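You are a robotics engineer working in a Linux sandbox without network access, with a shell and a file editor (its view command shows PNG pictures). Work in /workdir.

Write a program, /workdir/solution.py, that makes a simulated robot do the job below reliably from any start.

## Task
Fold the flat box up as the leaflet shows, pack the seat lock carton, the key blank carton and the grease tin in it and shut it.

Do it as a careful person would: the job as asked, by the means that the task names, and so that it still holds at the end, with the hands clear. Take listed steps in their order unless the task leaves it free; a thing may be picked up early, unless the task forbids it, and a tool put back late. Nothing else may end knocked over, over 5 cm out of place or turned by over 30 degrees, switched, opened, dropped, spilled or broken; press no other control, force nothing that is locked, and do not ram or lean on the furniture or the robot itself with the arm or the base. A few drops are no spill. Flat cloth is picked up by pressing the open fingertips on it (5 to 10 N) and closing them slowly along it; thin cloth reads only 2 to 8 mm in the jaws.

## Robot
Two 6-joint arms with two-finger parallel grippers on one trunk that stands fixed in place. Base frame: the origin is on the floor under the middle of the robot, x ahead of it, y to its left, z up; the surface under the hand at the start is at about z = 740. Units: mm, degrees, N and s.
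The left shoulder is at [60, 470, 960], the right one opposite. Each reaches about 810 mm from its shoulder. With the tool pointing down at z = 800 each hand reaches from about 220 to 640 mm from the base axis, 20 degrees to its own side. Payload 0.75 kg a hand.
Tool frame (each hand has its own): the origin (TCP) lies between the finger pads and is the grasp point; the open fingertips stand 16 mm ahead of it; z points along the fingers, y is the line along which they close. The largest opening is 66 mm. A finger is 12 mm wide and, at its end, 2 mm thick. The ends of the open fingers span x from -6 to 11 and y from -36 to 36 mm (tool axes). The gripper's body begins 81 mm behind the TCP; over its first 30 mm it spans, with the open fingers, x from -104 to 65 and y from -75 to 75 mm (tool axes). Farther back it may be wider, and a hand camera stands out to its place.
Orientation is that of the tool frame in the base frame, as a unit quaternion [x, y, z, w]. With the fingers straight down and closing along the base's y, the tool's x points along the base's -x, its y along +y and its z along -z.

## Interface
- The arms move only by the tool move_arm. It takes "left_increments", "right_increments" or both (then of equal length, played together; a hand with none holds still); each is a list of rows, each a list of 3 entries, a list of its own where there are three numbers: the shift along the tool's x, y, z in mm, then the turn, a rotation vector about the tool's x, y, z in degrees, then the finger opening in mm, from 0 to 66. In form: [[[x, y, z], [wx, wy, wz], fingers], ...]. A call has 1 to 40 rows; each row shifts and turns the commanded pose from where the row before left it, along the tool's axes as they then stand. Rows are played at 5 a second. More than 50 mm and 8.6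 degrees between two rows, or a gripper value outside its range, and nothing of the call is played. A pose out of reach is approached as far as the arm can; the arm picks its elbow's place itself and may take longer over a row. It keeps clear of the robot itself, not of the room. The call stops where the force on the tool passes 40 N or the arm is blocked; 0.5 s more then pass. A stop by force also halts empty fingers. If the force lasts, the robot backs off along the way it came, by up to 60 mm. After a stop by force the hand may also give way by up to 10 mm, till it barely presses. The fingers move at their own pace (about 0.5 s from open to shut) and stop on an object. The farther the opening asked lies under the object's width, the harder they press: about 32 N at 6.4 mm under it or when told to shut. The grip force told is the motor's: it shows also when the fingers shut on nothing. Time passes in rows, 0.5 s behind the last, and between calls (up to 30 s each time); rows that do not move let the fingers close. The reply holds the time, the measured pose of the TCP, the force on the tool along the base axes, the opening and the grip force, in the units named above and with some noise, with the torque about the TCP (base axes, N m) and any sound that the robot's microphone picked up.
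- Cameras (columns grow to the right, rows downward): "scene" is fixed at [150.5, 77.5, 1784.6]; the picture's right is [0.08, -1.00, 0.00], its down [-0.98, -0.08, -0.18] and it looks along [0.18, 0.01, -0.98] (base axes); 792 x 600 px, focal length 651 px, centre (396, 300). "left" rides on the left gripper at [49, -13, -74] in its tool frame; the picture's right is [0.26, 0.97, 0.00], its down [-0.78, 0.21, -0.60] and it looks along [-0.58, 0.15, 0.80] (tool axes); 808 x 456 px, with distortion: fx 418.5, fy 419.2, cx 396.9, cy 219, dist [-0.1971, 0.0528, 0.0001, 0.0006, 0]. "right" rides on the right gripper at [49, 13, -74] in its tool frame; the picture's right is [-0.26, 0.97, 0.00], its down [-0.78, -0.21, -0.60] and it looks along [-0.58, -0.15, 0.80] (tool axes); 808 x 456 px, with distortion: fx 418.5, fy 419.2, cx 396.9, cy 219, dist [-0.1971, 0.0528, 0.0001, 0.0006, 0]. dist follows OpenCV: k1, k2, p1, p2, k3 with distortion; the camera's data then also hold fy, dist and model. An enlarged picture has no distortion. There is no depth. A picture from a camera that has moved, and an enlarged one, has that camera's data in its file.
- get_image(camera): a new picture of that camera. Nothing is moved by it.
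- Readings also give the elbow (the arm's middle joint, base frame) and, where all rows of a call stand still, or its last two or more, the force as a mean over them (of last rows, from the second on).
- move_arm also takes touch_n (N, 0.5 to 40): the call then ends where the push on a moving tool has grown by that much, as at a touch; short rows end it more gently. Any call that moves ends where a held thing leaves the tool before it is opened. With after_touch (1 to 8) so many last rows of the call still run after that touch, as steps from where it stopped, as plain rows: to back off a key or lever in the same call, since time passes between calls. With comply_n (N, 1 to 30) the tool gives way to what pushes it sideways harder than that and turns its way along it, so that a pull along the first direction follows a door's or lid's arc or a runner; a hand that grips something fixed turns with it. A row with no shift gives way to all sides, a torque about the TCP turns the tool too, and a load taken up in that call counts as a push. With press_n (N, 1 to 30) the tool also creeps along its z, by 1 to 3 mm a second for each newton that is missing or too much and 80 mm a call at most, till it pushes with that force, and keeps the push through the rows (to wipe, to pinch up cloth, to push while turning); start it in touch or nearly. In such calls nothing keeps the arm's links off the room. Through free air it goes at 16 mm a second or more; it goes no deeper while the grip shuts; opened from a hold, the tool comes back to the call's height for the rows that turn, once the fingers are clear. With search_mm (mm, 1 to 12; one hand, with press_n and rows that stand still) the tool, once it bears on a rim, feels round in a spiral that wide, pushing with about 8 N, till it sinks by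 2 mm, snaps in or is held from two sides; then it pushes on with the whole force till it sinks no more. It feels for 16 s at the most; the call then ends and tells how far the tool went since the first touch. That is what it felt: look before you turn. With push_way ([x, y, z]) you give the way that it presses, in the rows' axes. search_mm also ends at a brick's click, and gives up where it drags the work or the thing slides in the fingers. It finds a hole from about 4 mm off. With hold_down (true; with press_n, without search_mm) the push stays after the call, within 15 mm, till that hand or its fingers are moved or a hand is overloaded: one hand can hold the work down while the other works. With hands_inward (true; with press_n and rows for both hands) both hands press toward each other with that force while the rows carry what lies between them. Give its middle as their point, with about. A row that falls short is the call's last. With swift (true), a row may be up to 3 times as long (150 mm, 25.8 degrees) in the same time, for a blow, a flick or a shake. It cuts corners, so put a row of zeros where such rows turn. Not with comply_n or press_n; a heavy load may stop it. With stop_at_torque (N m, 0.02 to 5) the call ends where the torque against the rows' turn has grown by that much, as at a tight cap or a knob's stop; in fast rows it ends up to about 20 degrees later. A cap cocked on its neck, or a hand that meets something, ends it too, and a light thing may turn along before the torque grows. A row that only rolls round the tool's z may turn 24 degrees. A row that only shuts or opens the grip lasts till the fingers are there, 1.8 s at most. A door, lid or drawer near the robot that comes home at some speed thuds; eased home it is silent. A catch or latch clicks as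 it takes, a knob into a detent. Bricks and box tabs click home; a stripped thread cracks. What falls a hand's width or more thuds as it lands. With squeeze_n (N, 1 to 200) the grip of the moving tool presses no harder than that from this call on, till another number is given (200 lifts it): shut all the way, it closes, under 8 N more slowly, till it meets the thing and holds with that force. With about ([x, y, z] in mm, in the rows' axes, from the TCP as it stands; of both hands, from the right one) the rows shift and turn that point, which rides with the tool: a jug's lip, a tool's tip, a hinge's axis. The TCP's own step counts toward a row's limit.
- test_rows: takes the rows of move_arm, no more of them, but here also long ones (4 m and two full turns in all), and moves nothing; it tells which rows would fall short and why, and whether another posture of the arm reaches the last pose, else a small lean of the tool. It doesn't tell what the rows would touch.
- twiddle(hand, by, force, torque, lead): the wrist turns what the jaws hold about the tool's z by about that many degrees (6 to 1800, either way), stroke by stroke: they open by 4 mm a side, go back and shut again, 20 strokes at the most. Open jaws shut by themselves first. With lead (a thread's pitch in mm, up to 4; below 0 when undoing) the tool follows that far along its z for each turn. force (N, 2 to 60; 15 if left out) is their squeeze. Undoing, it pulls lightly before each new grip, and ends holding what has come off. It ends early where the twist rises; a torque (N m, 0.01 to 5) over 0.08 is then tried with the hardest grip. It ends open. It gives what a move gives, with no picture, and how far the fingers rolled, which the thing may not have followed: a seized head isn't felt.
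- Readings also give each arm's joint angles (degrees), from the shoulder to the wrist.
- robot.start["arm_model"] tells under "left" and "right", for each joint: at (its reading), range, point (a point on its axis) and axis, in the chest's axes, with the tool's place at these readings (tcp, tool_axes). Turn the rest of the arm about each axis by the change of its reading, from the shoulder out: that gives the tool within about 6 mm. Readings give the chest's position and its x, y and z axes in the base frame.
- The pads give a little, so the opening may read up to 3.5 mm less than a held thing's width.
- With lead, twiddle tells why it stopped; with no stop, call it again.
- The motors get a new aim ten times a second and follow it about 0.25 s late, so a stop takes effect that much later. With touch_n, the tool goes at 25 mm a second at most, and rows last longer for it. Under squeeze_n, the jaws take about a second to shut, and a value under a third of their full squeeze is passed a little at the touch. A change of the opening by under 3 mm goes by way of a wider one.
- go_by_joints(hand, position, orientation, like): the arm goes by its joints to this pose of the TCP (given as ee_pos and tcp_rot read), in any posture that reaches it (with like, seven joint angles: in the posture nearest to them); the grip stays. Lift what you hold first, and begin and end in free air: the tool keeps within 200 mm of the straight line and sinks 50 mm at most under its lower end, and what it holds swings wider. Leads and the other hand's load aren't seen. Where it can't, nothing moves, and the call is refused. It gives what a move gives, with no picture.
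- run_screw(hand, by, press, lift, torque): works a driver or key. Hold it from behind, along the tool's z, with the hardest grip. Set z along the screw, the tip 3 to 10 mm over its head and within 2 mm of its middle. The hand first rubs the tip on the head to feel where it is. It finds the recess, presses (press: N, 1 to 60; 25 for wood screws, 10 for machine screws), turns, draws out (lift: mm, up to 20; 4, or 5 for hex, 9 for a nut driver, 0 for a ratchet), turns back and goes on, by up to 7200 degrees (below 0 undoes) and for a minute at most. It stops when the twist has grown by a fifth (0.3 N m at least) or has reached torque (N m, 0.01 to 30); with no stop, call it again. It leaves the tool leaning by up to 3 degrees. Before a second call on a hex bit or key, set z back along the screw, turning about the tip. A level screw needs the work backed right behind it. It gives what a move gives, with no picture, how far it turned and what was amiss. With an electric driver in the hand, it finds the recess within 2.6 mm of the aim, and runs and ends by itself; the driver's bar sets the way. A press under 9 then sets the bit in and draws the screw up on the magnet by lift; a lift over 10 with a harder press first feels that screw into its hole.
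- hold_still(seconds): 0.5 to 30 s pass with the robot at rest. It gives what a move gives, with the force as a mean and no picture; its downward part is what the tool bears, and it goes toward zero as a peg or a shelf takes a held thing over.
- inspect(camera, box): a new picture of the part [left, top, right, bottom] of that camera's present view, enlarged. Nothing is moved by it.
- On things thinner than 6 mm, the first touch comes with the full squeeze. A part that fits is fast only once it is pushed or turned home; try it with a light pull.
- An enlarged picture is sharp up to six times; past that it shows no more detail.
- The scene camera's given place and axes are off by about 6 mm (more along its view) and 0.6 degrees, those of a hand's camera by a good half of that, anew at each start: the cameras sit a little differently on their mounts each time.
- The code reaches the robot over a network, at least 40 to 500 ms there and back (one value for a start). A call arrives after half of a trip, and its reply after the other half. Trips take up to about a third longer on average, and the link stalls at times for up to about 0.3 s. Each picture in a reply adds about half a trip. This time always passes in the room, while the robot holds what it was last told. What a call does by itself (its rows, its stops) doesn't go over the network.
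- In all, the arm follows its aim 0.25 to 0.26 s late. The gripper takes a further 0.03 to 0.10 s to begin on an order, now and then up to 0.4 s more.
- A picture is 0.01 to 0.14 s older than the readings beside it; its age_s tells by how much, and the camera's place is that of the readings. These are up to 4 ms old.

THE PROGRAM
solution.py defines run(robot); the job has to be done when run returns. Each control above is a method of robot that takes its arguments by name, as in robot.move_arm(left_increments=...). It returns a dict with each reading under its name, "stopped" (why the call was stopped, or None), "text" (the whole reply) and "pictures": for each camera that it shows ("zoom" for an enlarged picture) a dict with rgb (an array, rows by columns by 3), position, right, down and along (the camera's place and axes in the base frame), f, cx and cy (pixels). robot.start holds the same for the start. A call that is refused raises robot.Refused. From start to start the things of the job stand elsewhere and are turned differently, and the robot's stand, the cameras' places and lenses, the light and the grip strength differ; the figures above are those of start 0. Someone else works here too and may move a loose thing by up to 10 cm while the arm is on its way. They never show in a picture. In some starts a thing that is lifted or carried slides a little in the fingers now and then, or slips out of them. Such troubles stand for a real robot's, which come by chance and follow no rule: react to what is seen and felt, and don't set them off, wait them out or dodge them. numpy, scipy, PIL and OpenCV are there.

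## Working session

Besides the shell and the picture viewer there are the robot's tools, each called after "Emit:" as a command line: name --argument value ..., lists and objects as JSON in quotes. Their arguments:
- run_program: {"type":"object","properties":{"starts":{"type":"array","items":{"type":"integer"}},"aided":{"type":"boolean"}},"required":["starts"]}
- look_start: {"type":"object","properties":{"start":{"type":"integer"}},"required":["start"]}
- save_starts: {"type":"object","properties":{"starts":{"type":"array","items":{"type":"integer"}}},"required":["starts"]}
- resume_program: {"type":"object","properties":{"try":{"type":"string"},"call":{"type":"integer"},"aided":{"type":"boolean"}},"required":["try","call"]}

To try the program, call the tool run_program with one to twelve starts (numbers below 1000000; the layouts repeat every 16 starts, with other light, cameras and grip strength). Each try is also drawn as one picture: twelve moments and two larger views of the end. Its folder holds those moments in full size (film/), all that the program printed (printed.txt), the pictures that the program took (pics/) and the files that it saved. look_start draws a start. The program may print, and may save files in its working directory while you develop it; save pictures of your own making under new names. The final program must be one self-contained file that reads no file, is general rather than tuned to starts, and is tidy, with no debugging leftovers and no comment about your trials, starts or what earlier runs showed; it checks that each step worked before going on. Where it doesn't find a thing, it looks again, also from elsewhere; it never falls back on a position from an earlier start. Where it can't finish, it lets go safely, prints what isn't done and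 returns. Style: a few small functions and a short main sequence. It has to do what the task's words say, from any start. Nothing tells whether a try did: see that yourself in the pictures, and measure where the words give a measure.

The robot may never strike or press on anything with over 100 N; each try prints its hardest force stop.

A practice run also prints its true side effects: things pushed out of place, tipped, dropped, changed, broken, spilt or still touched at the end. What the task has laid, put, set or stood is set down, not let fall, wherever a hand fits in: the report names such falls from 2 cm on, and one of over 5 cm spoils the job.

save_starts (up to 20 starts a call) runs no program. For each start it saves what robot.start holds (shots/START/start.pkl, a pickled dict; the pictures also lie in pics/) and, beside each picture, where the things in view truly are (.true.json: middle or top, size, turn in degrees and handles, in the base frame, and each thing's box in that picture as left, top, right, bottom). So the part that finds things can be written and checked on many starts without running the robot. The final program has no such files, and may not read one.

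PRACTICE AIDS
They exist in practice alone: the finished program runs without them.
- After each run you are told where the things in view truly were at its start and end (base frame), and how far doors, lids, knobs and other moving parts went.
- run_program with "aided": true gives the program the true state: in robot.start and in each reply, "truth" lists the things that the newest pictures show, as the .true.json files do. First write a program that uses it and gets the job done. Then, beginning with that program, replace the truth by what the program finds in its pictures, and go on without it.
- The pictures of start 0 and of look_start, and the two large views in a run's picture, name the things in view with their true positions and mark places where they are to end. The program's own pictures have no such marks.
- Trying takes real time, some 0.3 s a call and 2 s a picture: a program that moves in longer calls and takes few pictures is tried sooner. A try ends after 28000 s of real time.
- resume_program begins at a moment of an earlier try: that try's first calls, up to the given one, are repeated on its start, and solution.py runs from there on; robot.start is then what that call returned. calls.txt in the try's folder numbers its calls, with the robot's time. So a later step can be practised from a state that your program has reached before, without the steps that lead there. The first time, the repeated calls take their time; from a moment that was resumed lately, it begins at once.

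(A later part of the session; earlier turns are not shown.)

View /workdir/pics/m.png

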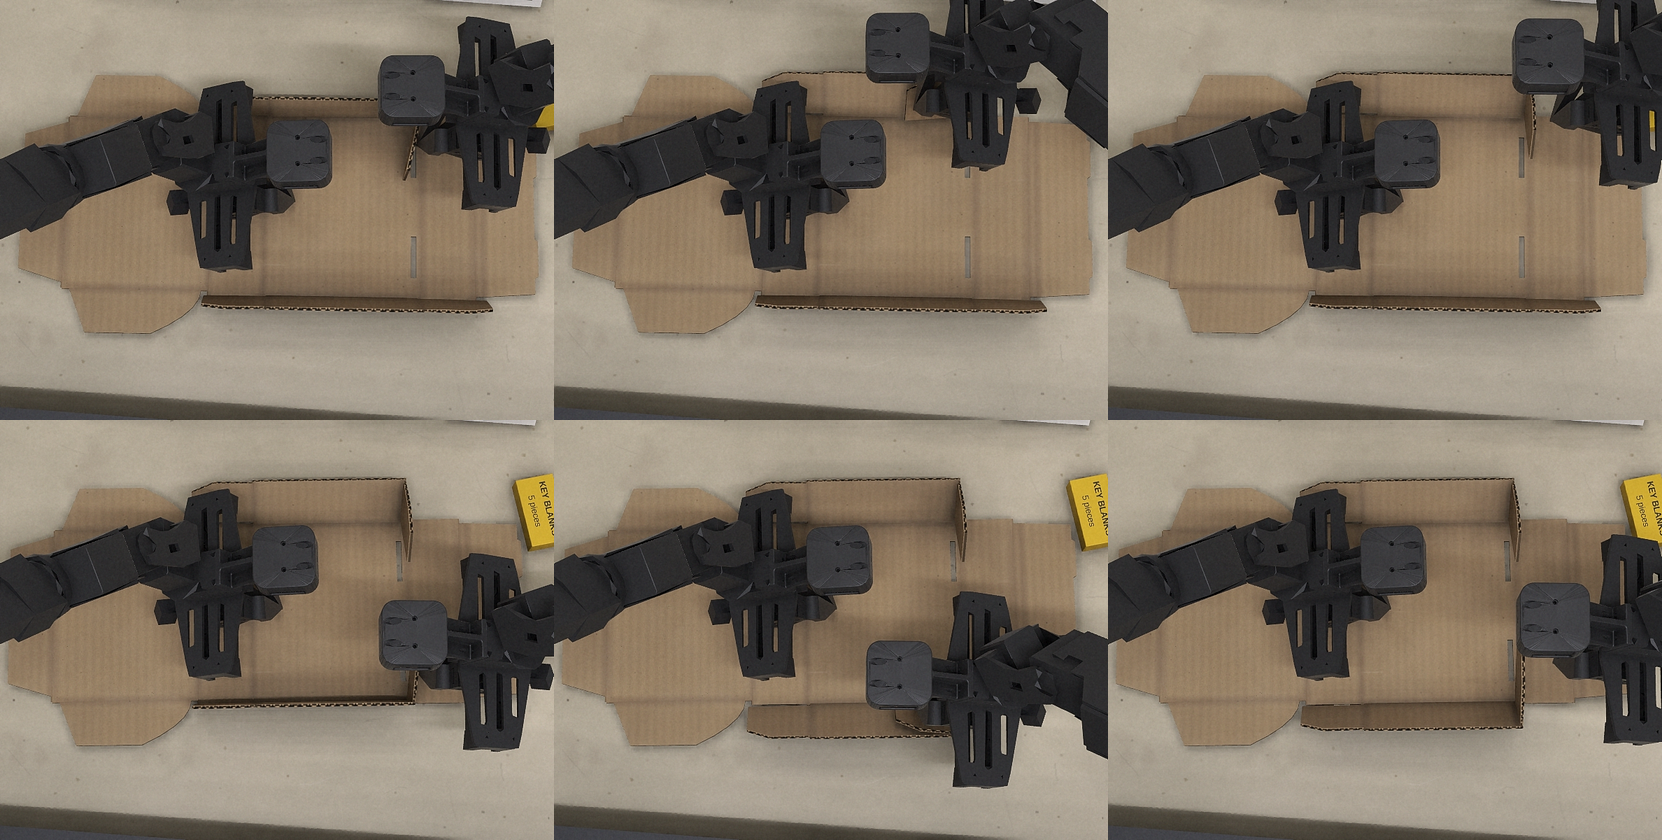

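```bash
cd /workdir; ls; cat kin.py; cat bot.py
```

```text
bot.py
cal.py
cal0.py
d1.py
e1.py
e10.py
e11.py
e12.py
e2.py
e3.py
e4.py
e5.py
e6.py
e7.py
e8.py
e9.py
fits0.pkl
geo.py
kin.py
lay.pkl
lay.py
lib0.py
mk
model.py
mont.py
pics
plot.py
rect0.py
runs
shape.py
shots
sk.py
solution.py
start0
v1.py
v2.py
v3.py
v4.py
v5.py
v6.py
vis.py
import numpy as np, cv2, time, pickle
from scipy.spatial.transform import Rotation as Rot
np.set_printoptions(precision=1,suppress=True,linewidth=200)
def rot(v): return Rot.from_rotvec(np.radians(v)).as_matrix()
def rotvec(R): return np.degrees(Rot.from_matrix(R).as_rotvec())
def Rx(a): c,s=np.cos(np.radians(a)),np.sin(np.radians(a)); return np.array([[1,0,0],[0,c,-s],[0,s,c]])
def Ry(a): c,s=np.cos(np.radians(a)),np.sin(np.radians(a)); return np.array([[c,0,s],[0,1,0],[-s,0,c]])
def Rz(a): c,s=np.cos(np.radians(a)),np.sin(np.radians(a)); return np.array([[c,-s,0],[s,c,0],[0,0,1]])
DOWN=np.diag([-1.,1,-1])
SIGN={'left':-1,'right':1}
LIM=np.array([[-175,175],[-104,70],[2,178],[-175,175],[-105,126],[-175,175]],float)
TOOL=np.array([[0,0,1.],[0,1,0],[-1,0,0]])
def fk(h,q,full=False):
    s=SIGN[h]; S=np.array([60,-470*s,960.])
    R1=Rz(s*q[0]); R2=R1@Ry(q[1]); E=S+R2@[60,0,300]; R3=R2@Ry(q[2]-90); W=E+R3@[300,0,0]
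    R4=R3@Rx(s*q[3]); R5=R4@Ry(q[4]); R6=R5@Rx(s*q[5]); p=W+R6@[200,0,0]
    if full: return p,R6@TOOL,[S,S,E,W,W,W],[s*R1[:,2],R2[:,1],R3[:,1],s*R4[:,0],R5[:,1],s*R6[:,0]]
    return p,R6@TOOL
def ik(h,p,R,flip=False):
    s=SIGN[h]; d=np.array(p)-200*R[:,2]-[60,-470*s,960.]
    az=np.degrees(np.arctan2(d[1],d[0])); r=np.hypot(d[0],d[1]); L=np.linalg.norm(d); a=np.hypot(60,300)
    if L>a+300-1: return None
    el=np.degrees(np.arctan2(d[2],r)); al=np.degrees(np.arccos((a*a+L*L-300**2)/(2*a*L))); be=np.degrees(np.arccos((300**2+L*L-a*a)/(2*300*L)))
    q2=90-el-al-11.31; pitch=be-el; q3=pitch+90-q2
    M=(Rz(az)@Ry(pitch)).T@R@TOOL.T
    q5=np.degrees(np.arccos(np.clip(M[0,0],-1,1))); q4=np.degrees(np.arctan2(M[1,0],-M[2,0])); q6=np.degrees(np.arctan2(M[0,1],M[0,2]))
    if flip: q5=-q5;q4=(q4+360)%360-180;q6=(q6+360)%360-180
    return np.array([s*az,q2,q3,s*q4,q5,s*q6])
def margin(h,p,R):
    q=ik(h,p,R)
    return -99 if q is None else min((q-LIM[:,0]).min(),(LIM[:,1]-q).min())
SHORT={'flat box':'box','flat box inner wall':'inner','flat box wall top':'top','flat box front wall':'front','flat box back wall':'back','flat box lid':'lid','flat box lid flap':'flap'}
for a,n in (('left','-'),('right','+')):
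    for k,v in (('side','side'),('front ear','fear'),('back ear','bear'),('lid wing','wing')): SHORT[f'flat box {a} {k}']=v+n
UP=np.array([0,0,1.]); TIPX,TIPZ=3.,16.
def band(h,q,way):
    p,R,O,A=fk(h,q,True); r=np.hypot(*(O[3]-O[0])[:2]); up=np.clip(.75+(r-350)*.0038,.5,1.6)
    hi=np.array([.11,.45,.58,.2,.12,.1]); lo=-np.array([.13,up,.3,.2,.33,.17])
    return lo+(hi-lo)*(way+1)/2
class Bot:
    def __init__(s,robot,cal):
        s.r=robot; s.last=robot.start; s.cal=cal; s.log=[]; s.raw={}; s.cmd={}; s.q={}; s.way={}
        s.w={h:robot.start[h+'_width'] for h in SIGN}
        for h in SIGN: s.sync(h)
    def sync(s,h):
        s.raw[h]=s.read(h); s.cmd[h]=s.pose(h); s.q[h]=ik(h,*s.raw[h]); s.way[h]=np.zeros(6)
    def read(s,h): return np.array(s.last[h+'_ee_pos'],float),Rot.from_quat(s.last[h+'_tcp_rot']).as_matrix()
    def pose(s,h): return to_true(h,*s.read(h),s.cal[h])
    def aim(s,h,p,R,w,F=None,at=None):
        q=ik(h,*to_read(h,p,R,s.cal[h]))
        if min((q-LIM[:,0]).min(),(LIM[:,1]-q).min())<4 or np.abs(q-s.q[h]).max()>60: raise ValueError(f'limit {h} {q} {s.q[h]}')
        s.way[h]=np.clip(s.way[h]+(q-s.q[h])/.12,-1,1); s.q[h]=q; qc=q+band(h,q,s.way[h])
        if F is not None: qc=qc+jac(h,q).T@np.r_[F,np.cross(at-p,F)/1000]/KQ
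        s.cmd[h]=np.array(p,float),R; s.w[h]=w
        return fk(h,qc)
    def play(s,paths,**kw):
        rows={h:[] for h in paths}
        for i in range(max(len(v) for v in paths.values())):
            to={h:s.aim(h,*v[min(i,len(v)-1)]) for h,v in paths.items()}
            d={h:(s.raw[h][1].T@(to[h][0]-s.raw[h][0]),rotvec(s.raw[h][1].T@to[h][1])) for h in paths}
            n=int(max(max(np.linalg.norm(a)/48,np.linalg.norm(b)/8.3) for a,b in d.values()))+1
            for h,(a,b) in d.items():
                rows[h]+=[[(rot(-b*k/n)@a/n).tolist(),(b/n).tolist(),float(np.clip(s.w[h],0,66))] for k in range(n)]; s.raw[h]=to[h]
        for i in range(0,len(rows[h]),40):
            s.last=s.r.move_arm(**{h+'_increments':v[i:i+40] for h,v in rows.items()},**kw)
            for l in s.last['text'].split('\n'):
                if not l.startswith(('left_','right_','clock','chest','left joints','right joints','stops so far')) and l.strip(): print('  NOTE',l[:300])
            if s.last['stopped']:
                for h in paths: s.sync(h)
                break
        return s.last
    def line(s,a,b,w,step=25,turn=6):
        (p0,R0),(p,R)=a,b; rv=rotvec(R0.T@R); p=np.array(p,float)
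        n=int(np.ceil(max(1,np.linalg.norm(p-p0)/step,np.linalg.norm(rv)/turn)))
        return [(p0+(p-p0)*k/n,R0@rot(rv*k/n),w) for k in range(1,n+1)]
    def go(s,h,p,R=None,w=None,step=22,turn=5,**kw):
        return s.play({h:s.line(s.cmd[h],(p,s.cmd[h][1] if R is None else R),s.w[h] if w is None else w,step,turn)},**kw)
    def settle(s,h,tol=1.2,n=3):
        for _ in range(n):
            if np.linalg.norm(s.pose(h)[0]-s.cmd[h][0])<tol: break
            e=s.q[h]-ik(h,*s.read(h)); s.way[h]=np.where(np.abs(e)>.1,np.clip(np.sign(e)*np.maximum(1,s.way[h]*np.sign(e)+np.abs(e)/.5),-2,2),s.way[h]*.7)
            q=s.q[h]; pr,Rr=fk(h,q+band(h,q,s.way[h])); p0,R0=s.raw[h]; s.raw[h]=pr,Rr
            s.last=s.r.move_arm(**{h+'_increments':[[(R0.T@(pr-p0)).tolist(),rotvec(R0.T@Rr).tolist(),float(s.w[h])]]})
    def rep(s,h,tag=''):
        p,R=s.pose(h); snd=[l for l in s.last['text'].split('\n') if ':' not in l or 'sound' in l or 'heard' in l]
        print(tag,h[0],'err',p-s.cmd[h][0],'rot',rotvec(R@s.cmd[h][1].T),'F',s.last[h+'_wrist_force'],'w',s.last[h+'_width'],s.last[h+'_grip_force'])
    def state(s,tag='',box=None,cam=None):
        r=s.r.get_image(camera=cam) if cam else s.r.inspect(camera='scene',box=box) if box else s.r.get_image(camera='scene'); T={SHORT.get(t['name'],t['name']):t for t in r['truth']}
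        b=T.get('box',{}); print('   ',tag,b.get('centre'),b.get('yaw'),b.get('tilt'),' '.join(f"{k}:{t['now']:.0f}" for k,t in sorted(T.items()) if 'now' in t and abs(t['now'])>.6)); return T
def park(b,h): b.go(h,[260,-480*SIGN[h],1000],DOWN,66)
def hand(z,y):
    z=np.array(z,float); z/=np.linalg.norm(z); y=y-z*(y@z); y/=np.linalg.norm(y); return np.stack([np.cross(y,z),y,z],1)
def cs(a): return np.cos(np.radians(a)),np.sin(np.radians(a))

def tool(h,lean,y):
    y=np.array(y,float); t=np.cross(y,-UP)
    if t[1]*-SIGN[h]<0: y,t=-y,-t
    c,s=cs(lean); return hand(-c*UP-s*t,y)
def tcp(R,tip,w=0,side=0):
    x=TIPX+5*np.clip(-R[2,0]*8,-1,1); return tip-R@[x,side*w/2,TIPZ]
PIV={'front':(0,-69.1),'back':(0,69.2),'side+':(81.5,0),'side-':(-81.5,0)}
def boxpose(T):
    A=[(0,0)];Q=[T['box']['centre'][:2]]
    P=dict(PIV)
    if abs(T.get('back',{}).get('now',9))<3: P['lid']=(0,116.2)
    if abs(T.get('front',{}).get('now',9))<3: P['top']=(0,-116); P['inner']=(0,-122.9)
    for k,v in P.items():
        if k in T: A.append(v); Q.append(T[k]['pivot'][:2])
    A=np.array(A,float)@[1,1j]; Q=np.array(Q,float)@[1,1j]
    z=((Q-Q.mean())*np.conj(A-A.mean())).sum()+3000*np.exp(1j*np.radians(T['box']['yaw'])); z/=abs(z); c=Q.mean()-z*A.mean()
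    return np.array([c.real,c.imag,740.]),Rz(np.degrees(np.angle(z)))
```

```bash
cd /workdir; cat sk.py; cat e12.py; cat mk; cat model.py; cat cal.py; cat cal0.py; cat shape.py
```

```text
class Job:
    def __init__(s,robot):
        s.b=Bot(robot,CAL); s.A,s.L='right','left'; s.held=None; s.look('start')
    def look(s,tag=''):
        r=s.b.r.get_image(camera='scene') if not hasattr(s,'C') else None
        if r is None:
            uv=project(s.b.r.start['pictures']['scene'],s.W(0,50,0)); r=s.b.r.inspect(camera='scene',box=[int(uv[0]-150),int(uv[1]-112),int(uv[0]+150),int(uv[1]+112)])
        T={SHORT.get(t['name'],t['name']):t for t in r['truth']}; s.T=T
        if 'box' in T: s.C,s.B=boxpose(T)
        print('   #',tag,s.C[:2],round(np.degrees(np.arctan2(s.B[1,0],s.B[0,0])),1),T.get('box',{}).get('tilt'),' '.join(f"{k}:{t['now']:.0f}" for k,t in sorted(T.items()) if 'now' in t and abs(t['now'])>.6))
    def peek(s,tag=''):
        C,B=s.C,s.B; s.look(tag); s.C,s.B=C,B
    def W(s,*v): return s.C+s.B@np.array(v,float)
    def travel(s,h,p,R,w,z=870):
        b=s.b; p0,R0=b.cmd[h]; top=max(z,p[2])
        b.play({h:b.line((p0,R0),([*p0[:2],max(top,p0[2])],R0),b.w[h])+b.line(([*p0[:2],max(top,p0[2])],R0),([*p[:2],top],R),w,30,6)+b.line(([*p[:2],top],R),(p,R),w,15)})
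    def away(s,h):
        b=s.b; p,R=b.cmd[h]; k=-SIGN[h]
        b.go(h,[p[0],p[1],max(p[2],870)]); b.go(h,[330,k*max(k*p[1],s.C[1]*k+170),900])
    def hold(s,h,x,y,lean=33,F=22):
        b=s.b; R=tool(h,lean,s.B[:,0]); T=s.W(x,y,2.8); s.travel(h,tcp(R,T+6*UP),R,0)
        s.held=h; s.brace=lambda f=0*UP,k=1:(tcp(R,T),R,0,-F*k*UP+f,T)
        b.play({h:[s.brace(k=k) for k in (0,.35,.7,1)]}); b.rep(h,'hold')
    def push(s,h,path):
        return s.b.play({h:path,s.held:[s.brace(-.5*e[3]*[1,1,0]) for e in path]})
    def finger(s,h,u,lean,w=60):
        R=rot(np.cross(u,UP)*-5.5)@tool(h,lean,u); side=np.sign(R[:,1]@u)
        return lambda T,F=0*UP,w=w:(tcp(R,T,w,side),R,w,F,T)
    def bites(s,h,H,u,L,lean,N=13,top=30,Ft=4.5):
        b=s.b; st=s.finger(h,u,lean); T0=H+(L+6)*u-1.4*UP
        def edge(a,o,N,Ft):
            T=H+L*arc(u,a)-1.4*arc(u,a+90)-o*UP; T[2]=max(T[2],740); return st(T,-N*arc(u,a)+Ft*arc(u,a+90))
        s.travel(h,*st(T0+5*UP)[:3])
        meet=lambda N:[st(T0),st(T0,-4*UP),st(T0-3*u,-4*UP-2*u),st(T0-6*u,-4*UP-4*u),st(T0-6*u,-3*UP-N*.6*u),st(T0-6*u,-3*UP-N*u)]
        s.push(h,meet(N)); b.rep(h,'edge')
        s.push(h,[edge(top*k,0,N,Ft*min(1,k*1.8)) for k in (.1,.25,.4,.6,.8,1)]); b.rep(h,'bite1'); s.peek()
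        s.push(h,[edge(top,0,N*.5,Ft*.5),edge(top,0,0,0),st(edge(top,0,0,0)[4]+12*u),st(T0+10*UP),st(T0+4*UP)]); s.peek()
        s.push(h,meet(8)); b.rep(h,'edge')
        return st,edge
    def fold(s,h,H,u,L,lean,end,N=13,Ft=4.5):
        b=s.b; st,edge=s.bites(h,H,u,L,lean,N,40,Ft); r=L-12
        s.push(h,[edge(a,o,n,f) for a,o,n,f in ((8,4,8,1),(16,5,8,3),(25,5,7,4),(35,5,6,4),(45,5,5,4),(55,6,3,4),(70,8,1,3),(90,12,0,3))]); b.rep(h,'90'); s.peek()
        face=lambda a,F:st(H+r*arc(u,a)-1.4*arc(u,a+90),F*arc(u,a+90),25)
        s.push(h,[face(a,4) for a in np.linspace(90,end,7)]); b.rep(h,'end'); s.peek()
        s.push(h,[face(a,0) for a in np.linspace(end,55,7)]); b.go(h,b.cmd[h][0]+60*UP); s.look('free')
    def ear(s,h,sx,sy,lean=25):
        b=s.b; u=s.B[:,0]*sx; v=s.B[:,1]*sy; R=tool(h,lean,u); H=s.W(81.5*sx,65.7*sy,1.4)
        def st(e,F):
            sg=np.interp(e,[-20,0,40,90,140],[72,76,86,74,64]); a=arc(u,sg); n0=-arc(u,sg+90); c,si=cs(e)
            d=c*v-si*n0; n=c*n0+si*v; P=H+16*a+np.interp(e,[0,90,170],[34,42,46])*d+1.4*n
            T=P+n*max(-(FINGERS(30)@R.T)@n); return (T-R@[TIPX,0,TIPZ],R,0,-F*n,T)
        s.travel(h,*st(-20,0)[:3])
        b.play({h:[st(e,1.5) for e in (-10,0,15,30,45,60,75,90)]}); b.rep(h,'90'); s.peek()
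        b.play({h:[st(e,1.5) for e in (105,120,135,150,160,170)]}); b.rep(h,'170'); s.peek()
        b.play({h:[st(e,0) for e in (150,125,100,75)]}); b.go(h,b.cmd[h][0]+60*UP); s.look('ear')
    def slide(s,x,y,yaw,pts=((0,-60),(0,150)),lean=20,F=8):
        b=s.b; y0=np.degrees(np.arctan2(s.B[1,0],s.B[0,0])); hs=dict(zip((s.A,s.L),pts)); Rs={h:tool(h,lean,[1,0,0]) for h in hs}
        def st(h,k,f,z=0):
            at=lambda k:s.C+k*(np.array([x,y,740])-s.C)+Rz(y0+k*(yaw-y0))@[*hs[h],2.8+z]; T=at(k); v=at(k+.01)-T
            return (tcp(Rs[h],T),Rs[h],0,-f*UP+max(f,0)*.55*v/np.linalg.norm(v),T)
        for h in hs: s.travel(h,*st(h,0,0,6)[:3])
        n=int(np.hypot(x-s.C[0],y-s.C[1])/8+abs(yaw-y0)/3)+2
        b.play({h:[st(h,0,0),st(h,0,F/2)]+[st(h,k,F) for k in np.linspace(0,1,n)] for h in hs}); b.rep('left'); b.rep('right'); s.peek()
        b.play({h:[st(h,1,f) for f in np.linspace(F,-2,6)]+[st(h,1,0,z) for z in (5,20,40)] for h in hs}); s.look('slid')
def arc(u,a): c,s=cs(a); return c*u+s*UP
def FINGERS(t): return np.array([(x,y*(1.5+.456*k),-k) for k in (0,t) for x in (-5-.4*k,5+.18*k) for y in (1,-1)])
def sides(j):
    for sx in (1,-1):
        j.away('left'); j.hold('right',-45*sx,-10); j.fold('left',j.W(81.5*sx,15,1.4),j.B[:,0]*sx,47,33,142)
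def run(robot):
    j=Job(robot); j.slide(375,30,0); sides(j)
    j.away('right'); j.hold('left',0,45,F=12)
    for sx in (1,-1): j.ear('right',sx,-1)
#!/bin/bash
cd /workdir; cat kin.py model.py cal.py cal0.py bot.py "$@" > solution.py
# ---- blank model: name -> (parent, point on hinge, hinge axis, outline in the flat blank's frame)
def _sym(pts): return pts+[(-x,y) for x,y in pts[::-1]]
PANELS={
 'base':(None,None,None,_sym([(81.5,-69.1),(81.5,69.2)])),
 'front':('base',(0,-69.1),(-1,0),_sym([(83.2,-116),(83.2,-69.1)])),
 'top':('front',(0,-116),(-1,0),_sym([(79,-122.9),(79,-116)])),
 'inner':('top',(0,-122.9),(-1,0),_sym([(26,-167),(28,-170.3),(60,-170.3),(62,-167),(76,-167),(79,-122.9)])),
 'back':('base',(0,69.2),(1,0),_sym([(81.5,69.2),(81.5,116.2)])),
 'lid':('back',(0,116.2),(1,0),_sym([(77.8,116.2),(77.8,244)])),
 'flap':('lid',(0,244),(1,0),_sym([(72,244),(60.6,282.6)])),
}
for s,n in ((1,'+'),(-1,'-')):
    m=lambda pts:[(s*x,y) for x,y in pts][::s]
    PANELS['side'+n]=('base',(s*81.5,0),(0,-s),m([(81.5,-66.3),(128.5,-66.3),(128.5,66.3),(81.5,66.3)]))
    PANELS['fear'+n]=('side'+n,(0,-65.7),(-1,0),m([(84.6,-125),(117,-125),(126.8,-105.5),(126.8,-65.7),(84.6,-65.7)]))
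    PANELS['bear'+n]=('side'+n,(0,65.7),(1,0),m([(84.6,65.7),(126.8,65.7),(126.8,100.6),(117,120.2),(84.6,120.2)]))
    PANELS['wing'+n]=('lid',(s*76.9,0),(0,-s),m([(76.9,122.8),(84,123.7),(92.4,128.8),(101,137.6),(108.5,149.5),(116,165),(116,222.3),(76.9,237)]))
HALF=_h=[(26,-167),(28,-170.3),(60,-170.3),(62,-167),(76,-167),(79,-122.9),(79,-116),(83.2,-116),(84.6,-116),(84.6,-125),(117,-125),(126.8,-105.5),(126.8,-66.3),(128.5,-66.3),(128.5,66.3),(126.8,66.3),(126.8,100.6),(117,120.2),(84.6,120.2),(84,123.7),(92.4,128.8),(101,137.6),(108.5,149.5),(116,165),(116,222.3),(77.8,236.7),(77.8,244),(72,244),(60.6,282.6)]
OUTLINE=np.array(_sym(HALF),float)
def project(c,P,T=None):
    pos,R=T if T is not None else cam_pose(c)
    d=(P-pos)@R; z=np.maximum(d[...,2],1e-3); x=d[...,0]/z; y=d[...,1]/z
    if 'dist' in c:
        k1,k2,p1,p2,k3=c['dist']; r=np.minimum(x*x+y*y,3); g=1+r*(k1+r*(k2+r*k3))
        x,y=x*g+2*p1*x*y+p2*(r+2*x*x),y*g+p1*(r+2*y*y)+2*p2*x*y
    return np.stack([c['cx']+c['f']*x-.5,c['cy']+c.get('fy',c['f'])*y-.5],-1)
def cam_pose(c):
    u,_,v=np.linalg.svd(np.stack([c['right'],c['down'],c['along']],1)); return np.array(c['position'],float),u@v
def true_fk(h,q,x):
    p,R=fk(h,np.asarray(q)+x[:6]); B=rot(x[9:12]); S=np.array([60,-470*SIGN[h],830.])
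    return S+B@(p-S)+x[6:9],B@R
def to_true(h,p,R,x):
    return true_fk(h,ik(h,p,R),x)
def to_read(h,p,R,x):
    B=rot(x[9:12]); S=np.array([60,-470*SIGN[h],830.])
    q=ik(h,S+B.T@(np.asarray(p)-S-x[6:9]),B.T@R)
    if q is None: raise ValueError(f'out of reach {h} {p}')
    return fk(h,q-x[:6])
def jac(h,q):
    p,R,O,A=fk(h,q,True); return np.array([np.r_[np.cross(a,p-o)/1000,a] for o,a in zip(O,A)]).T
KQ=np.radians([80,250,200,50,100,12.])
def loaded(h,p,R,F,at):
    """command that makes the arm at (p,R) exert force F at world offset `at` from the TCP"""
    q=ik(h,p,R); return fk(h,q+jac(h,q).T@np.r_[F,np.cross(at,F)/1000]/KQ)
CAL={h:np.array(v) for h,v in {'right': [0.167, 0.039, -0.091, -0.914, -1.443, -1.463, -6.911, 1.645, -1.591, -0.029, -0.206, 0.01, -3.728, 0.27, -0.301, -0.246, 0.047, -0.042], 'left': [-0.513, 0.233, -0.083, 2.033, 0.313, -3.727, 1.219, 2.069, -0.03, -0.149, -0.29, 0.03, -5.538, 1.669, 0.742, 0.131, -0.157, 0.033]}.items()}
# convex parts of the hand in tool axes (dev only)
def _box(x,y,z): return np.array([(a,b,c) for a in x for b in y for c in z],float)
def parts(w):
    P={'rail':_box((-22,22),(-75,75),(-108,-78)),'d405':np.vstack([_box((-104,-55),(-23,23),(-132,-84))]),'mount':_box((-60,0),(-15,15),(-135,-90)),
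       'cam':_box((40,62),(-24,24),(-88,-66)),'wrist':_box((-30,30),(-32,32),(-225,-108))}
    for s in (1,-1):
        P[f'f{s}']=np.array([(x,s*(w/2+y),z) for xs,ys,z in (((-2,8),(0,1.5),16),((-29,20),(6.5,32),-52),((-29,20),(6.5,32),-78)) for x in xs for y in ys])
    return P
```

```bash
cd /workdir; cat runs/023_start0/printed.txt; ls runs/023_start0 runs/023_start0/film runs/023_start0/pics; cat vis.py; cat v4.py; cat v2.py
```

```text
   # start [373.8  86.3] 9.2 0 
 l err [1.4 2.5 0.8] rot [-0.2 -0.   0.3] F [-9.5, 10.6, 15.3] w 0.0 25.4
 r err [ 2.6 -4.   0.3] rot [-0.7  0.1 -0.2] F [6.8, 10.7, 3.4] w 0.0 25.0
   #  [381.2  35.8] 2.3 0 wing-:1
   # slid [381.4  34.9] 2.2 0 wing-:1
hold r err [ 0.6 -0.3  0.3] rot [-0.1 -0.2  0.2] F [-2.2, -5.7, 31.5] w 0.0 25.1
edge l err [-1.1  1.5  1.6] rot [-0.1  0.3 -0.3] F [24.3, -7.6, -0.6] w 61.8 6.6
bite1 l err [-0.8  7.2 -2.8] rot [ 0.5  0.6 -0.1] F [24.5, -6.4, -0.8] w 61.8 5.8
   #  [379.9  37.9] 3.8 0 side+:34
   #  [379.9  37.9] 3.8 0 side+:12
edge l err [-2.4  0.7  1.9] rot [0.2 0.7 0. ] F [10.7, -1.1, 2.0] w 60.3 1.2
90 l err [-0.4  0.1  3. ] rot [-0.2 -0.3 -0.3] F [13.5, -9.0, -3.7] w 60.3 2.2
   #  [379.8  38.2] 3.9 0 side+:88
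end l err [ 0.4 -0.5  3.5] rot [-0.4 -0.5 -0.2] F [11.8, -8.0, 1.3] w 25.9 1.3
   #  [379.8  38.2] 3.9 0 bear+:-2 fear+:-2 side+:135
   # free [380.   38.2] 3.9 0 bear+:-1 fear+:-1 side+:70
hold r err [ 2.8 -1.2  0.5] rot [-0.1 -0.2 -0.3] F [5.9, 4.3, 29.4] w 0.0 25.2
edge l err [0.6 0.  0.9] rot [ 0.5 -0.4 -0. ] F [-18.1, 11.1, 14.9] w 62.2 6.1
bite1 l err [-2.8  0.3 -4. ] rot [ 0.5 -0.6  0. ] F [-14.1, -1.4, -4.8] w 62.2 5.3
   #  [379.3  36.3] 3.8 0 bear+:-1 fear+:-1 side+:70 side-:33 wing-:1
   #  [379.3  36.3] 3.8 0 bear+:-1 fear+:-1 side+:70 side-:11 wing-:1
edge l err [2.1 0.3 0.8] rot [ 0.2 -0.3 -0.1] F [-11.2, 7.4, 13.6] w 61.8 4.5
90 l err [-2.6 -1.3  0.2] rot [ 0.2 -0.2 -0.2] F [-8.7, 6.7, 4.7] w 61.0 1.9
   #  [379.4  36.6] 3.9 0 bear+:-1 fear+:-1 side+:70 side-:86 wing-:1
end l err [-4.3 -0.6  0.7] rot [ 0.1 -0.1 -0.4] F [-9.6, 7.8, 9.2] w 25.5 2.6
   #  [379.6  36.7] 3.8 0 bear+:-1 bear-:-4 fear+:-1 fear-:-4 side+:70 side-:137
   # free [379.6  36.8] 3.8 0 bear+:-1 bear-:-1 fear+:-1 fear-:-1 side+:70 side-:70 wing-:1
hold l err [-0.2  0.2  0.7] rot [ 0.  -0.1 -0. ] F [-4.3, 4.8, 20.1] w 0.0 25.2
90 r err [-1.   1.2  1.6] rot [ 0.  -0.3  0.1] F [-9.4, -8.0, 2.1] w 0.0 24.7
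   #  [377.3  31.3] 3.2 0 bear+:-1 bear-:-1 fear+:104 fear-:-1 inner:1 side+:78 side-:70 top:1
170 r err [ 1.4 -1.2  0.2] rot [-0.2 -0.   0.2] F [-14.5, -13.4, 4.9] w 0.0 24.9
   #  [377.3  31.3] 3.2 0 bear+:-1 bear-:-1 fear+:172 inner:1 side+:53 side-:70 top:1
   # ear [377.3  31.2] 3.2 0 bear+:-1 bear-:-1 fear+:89 inner:1 side+:55 side-:70 top:1
90 r err [-1.8  0.7  1.4] rot [-0.1  0.1  0.2] F [-5.7, -7.1, 2.9] w 0.0 25.2
   #  [388.1  38.4] 5.2 0 bear+:-1 bear-:-1 fear+:89 fear-:85 front:1 inner:1 side+:55 side-:76 top:1
170 r err [ 2.8 -1.4 -0.4] rot [-0.3 -0.1 -0.1] F [3.8, 0.5, 4.3] w 0.0 25.1
   #  [388.   38.3] 5.1 0 bear+:-1 bear-:-1 fear+:89 fear-:172 front:1 inner:1 side+:55 side-:44 top:1
   # ear [388.   38.3] 5.1 0 bear+:-1 bear-:-1 fear+:89 fear-:90 front:1 inner:1 side+:55 side-:54 top:1
runs/023_start0:
calls.txt
film
film.png
pics
printed.txt
solution.py

runs/023_start0/film:
00_0s.png
01_5s.png
02_11s.png
03_23s.png
04_34s.png
05_47s.png
06_52s.png
07_63s.png
08_75s.png
09_90s.png
10_95s.png
11_102s.png

runs/023_start0/pics:
000_left.json
000_left.png
000_right.json
000_right.png
000_scene.json
000_scene.png
001_scene.json
001_scene.png
007_zoom.json
007_zoom.png
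010_zoom.json
010_zoom.png
020_zoom.json
020_zoom.png
023_zoom.json
023_zoom.png
026_zoom.json
026_zoom.png
029_zoom.json
029_zoom.png
032_zoom.json
032_zoom.png
043_zoom.json
043_zoom.png
045_zoom.json
045_zoom.png
049_zoom.json
049_zoom.png
051_zoom.json
051_zoom.png
055_zoom.json
055_zoom.png
064_zoom.json
064_zoom.png
066_zoom.json
066_zoom.png
070_zoom.json
070_zoom.png
074_zoom.json
074_zoom.png
076_zoom.json
076_zoom.png
080_zoom.json
080_zoom.png
from scipy.optimize import least_squares
from scipy import ndimage
def prepare(c):
    if 'tan' not in c:
        g=cv2.GaussianBlur(c['rgb'].astype(np.float32),(0,0),.8)
        c['tan']=np.log((g[...,0]+4)/(g[...,2]+4))
        v=g[...,0]; c['dark']=cv2.dilate((v<.42*np.percentile(v,75)).astype(np.uint8),np.ones((3,3))).astype(np.float32)
    return c
def sample(im,uv,out=0):
    uv=uv.astype(np.float32); return cv2.remap(im,uv[...,0],uv[...,1],cv2.INTER_LINEAR,borderMode=cv2.BORDER_CONSTANT,borderValue=out)
def edge_samples(poly,step=5,trim=1.5):
    P=[];N=[]
    for a,b in zip(poly,np.roll(poly,-1,0)):
        L=np.linalg.norm(b-a)
        if L<5: continue
        t=(b-a)/L
        for s in np.linspace(trim+.5,L-trim-.5,max(1,int(L/step))+1): P.append(a+t*s); N.append([t[1],-t[0]])
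    return np.array(P),np.array(N)
EP,EN=edge_samples(OUTLINE)
for s in (1,-1):
    p,n=edge_samples(np.array([(s*44.8+a,b) for a,b in ((-18.4,-64.5),(-18.4,-59.7),(18.4,-59.7),(18.4,-64.5))]))
    #EP=np.vstack([EP,p]);EN=np.vstack([EN,n])
EP=np.c_[EP,0*EP[:,0]];EN=np.c_[EN,0*EN[:,0]]
def find_edges(c,T,P,N,reach):
    prepare(c); uv=project(c,P,T); tg=project(c,P+np.cross([0,0,1],N),T)-uv
    n=np.stack([tg[:,1],-tg[:,0]],1); n/=np.linalg.norm(n,axis=1)[:,None]+1e-9
    n*=np.sign(((project(c,P+N,T)-uv)*n).sum(1))[:,None]
    s=np.arange(-reach-6,reach+7.); G=uv[:,None]+n[:,None]*s[None,:,None]
    t=sample(c['tan'],G); d=sample(c['dark'],G,1)
    k=np.array([-1,-1,-1,-1,0,1,1,1,1.])/4
    g=-ndimage.correlate1d(t,k,axis=1); bad=ndimage.maximum_filter1d(d,9,axis=1)>.2
    g=g[:,5:-5]; bad=bad[:,5:-5]; s=s[5:-5]
    pk=(g[:,1:-1]>=g[:,:-2])&(g[:,1:-1]>g[:,2:])&~bad[:,1:-1]
    sc=np.where(pk,g[:,1:-1]*(1-.4*np.abs(s[1:-1])/reach),0); i=sc.argmax(1)+1; r=np.arange(len(P))
    a,b,e=g[r,i-1],g[r,i],g[r,i+1]; off=s[i]+np.clip(.5*(a-e)/(a-2*b+e-1e-9),-1,1)
    ok=(sc.max(1)>.07)&(((P-T[0])@T[1][:,2])>20)
    return uv+n*off[:,None],n,ok
def flat_points(pose,cam):
    R=Rz(pose[2]); P=EP@R.T+[pose[0],pose[1],742.8]; N=EN@R.T
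    P[:,2]-=2.8*(((cam-P)*N).sum(1)>0); return P,N
def fit_camera(c,pose,T,reaches=(50,35,20,10,5,4),prior=(8,3)):
    T0=T; x=np.zeros(6); mk=lambda x:(T0[0]+x[:3],rot(x[3:])@T0[1])
    for reach in reaches:
        P,N=flat_points(pose,mk(x)[0]); q,n,ok=find_edges(c,mk(x),P,N,reach)
        f=lambda x:np.r_[((project(c,P[ok],mk(x))-q[ok])*n[ok]).sum(1),x[:3]/prior[0]*reach/8,x[3:]/prior[1]*reach/8]
        r=least_squares(f,x,loss='cauchy',f_scale=reach/6); x=r.x
    return mk(x),(P[ok],q[ok],n[ok]),r.fun[:-6]
for f in ('kin','model','vis','cal'): exec(open(f+'.py').read())
import sys
np.set_printoptions(precision=2,suppress=True,linewidth=200)
F=pickle.load(open(sys.argv[1],'rb')); X={}
sig=np.array([2]*6+[5]*3+[.5]*3+[3.3]*3+[.35]*3)
for h in ('right','left'):
    G=[e for e in F if e[0]==h and np.median(np.abs(e[8]))<.3 and len(e[8])>70 and np.linalg.norm(e[5][0]-e[4][0])<25]
    def f(x):
        r=[]
        for e in G:
            _,q,p,R,T0,T,m,c,res=e; pt,Rt=to_true(h,p,R,x)
            T=pt+Rt@(R.T@(T0[0]-p)+x[12:15]),Rt@rot(x[15:18])@R.T@T0[1]
            P,q,n=m; r.append(((project(c,P[::3],T)-q[::3])*n[::3]).sum(1))
        return np.concatenate(r+[x/sig*1.5])
    r=least_squares(f,np.zeros(18),loss='soft_l1',max_nfev=25); print(h,np.median(np.abs(r.fun)),r.x); X[h]=r.x.round(3).tolist()
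open('cal0.py','w').write('CAL={h:np.array(v) for h,v in %r.items()}\n'%X)
exec(open('kin.py').read()); exec(open('model.py').read()); exec(open('vis.py').read())
log=pickle.load(open('runs/004_start0/cal.pkl','rb'))
pose=(374,86,9.15); out=[]
for e in log[1:]:
    c=e[2]['pictures'][e[0]]; T0=cam_pose(c); T,m,res=fit_camera(c,pose,T0)
    h=e[0]; p=np.array(e[1][h+'_ee_pos']); dR=T[1]@T0[1].T; pt=T[0]+dR@(p-T0[0])
    q=np.delete(e[1][h+'_joint angles'],2)
    out.append((h,q,p,Rot.from_quat(e[1][h+'_tcp_rot']).as_matrix(),T0,T,m,{k:v for k,v in c.items() if k not in('rgb','tan','dark')},res))
    if len(out)%3==0: print(h[0],len(res),'%.2f'%np.median(np.abs(res)),'dp',pt-p,'dr',rotvec(dR),q.round())
pickle.dump(out,open('fits0.pkl','wb'))
```

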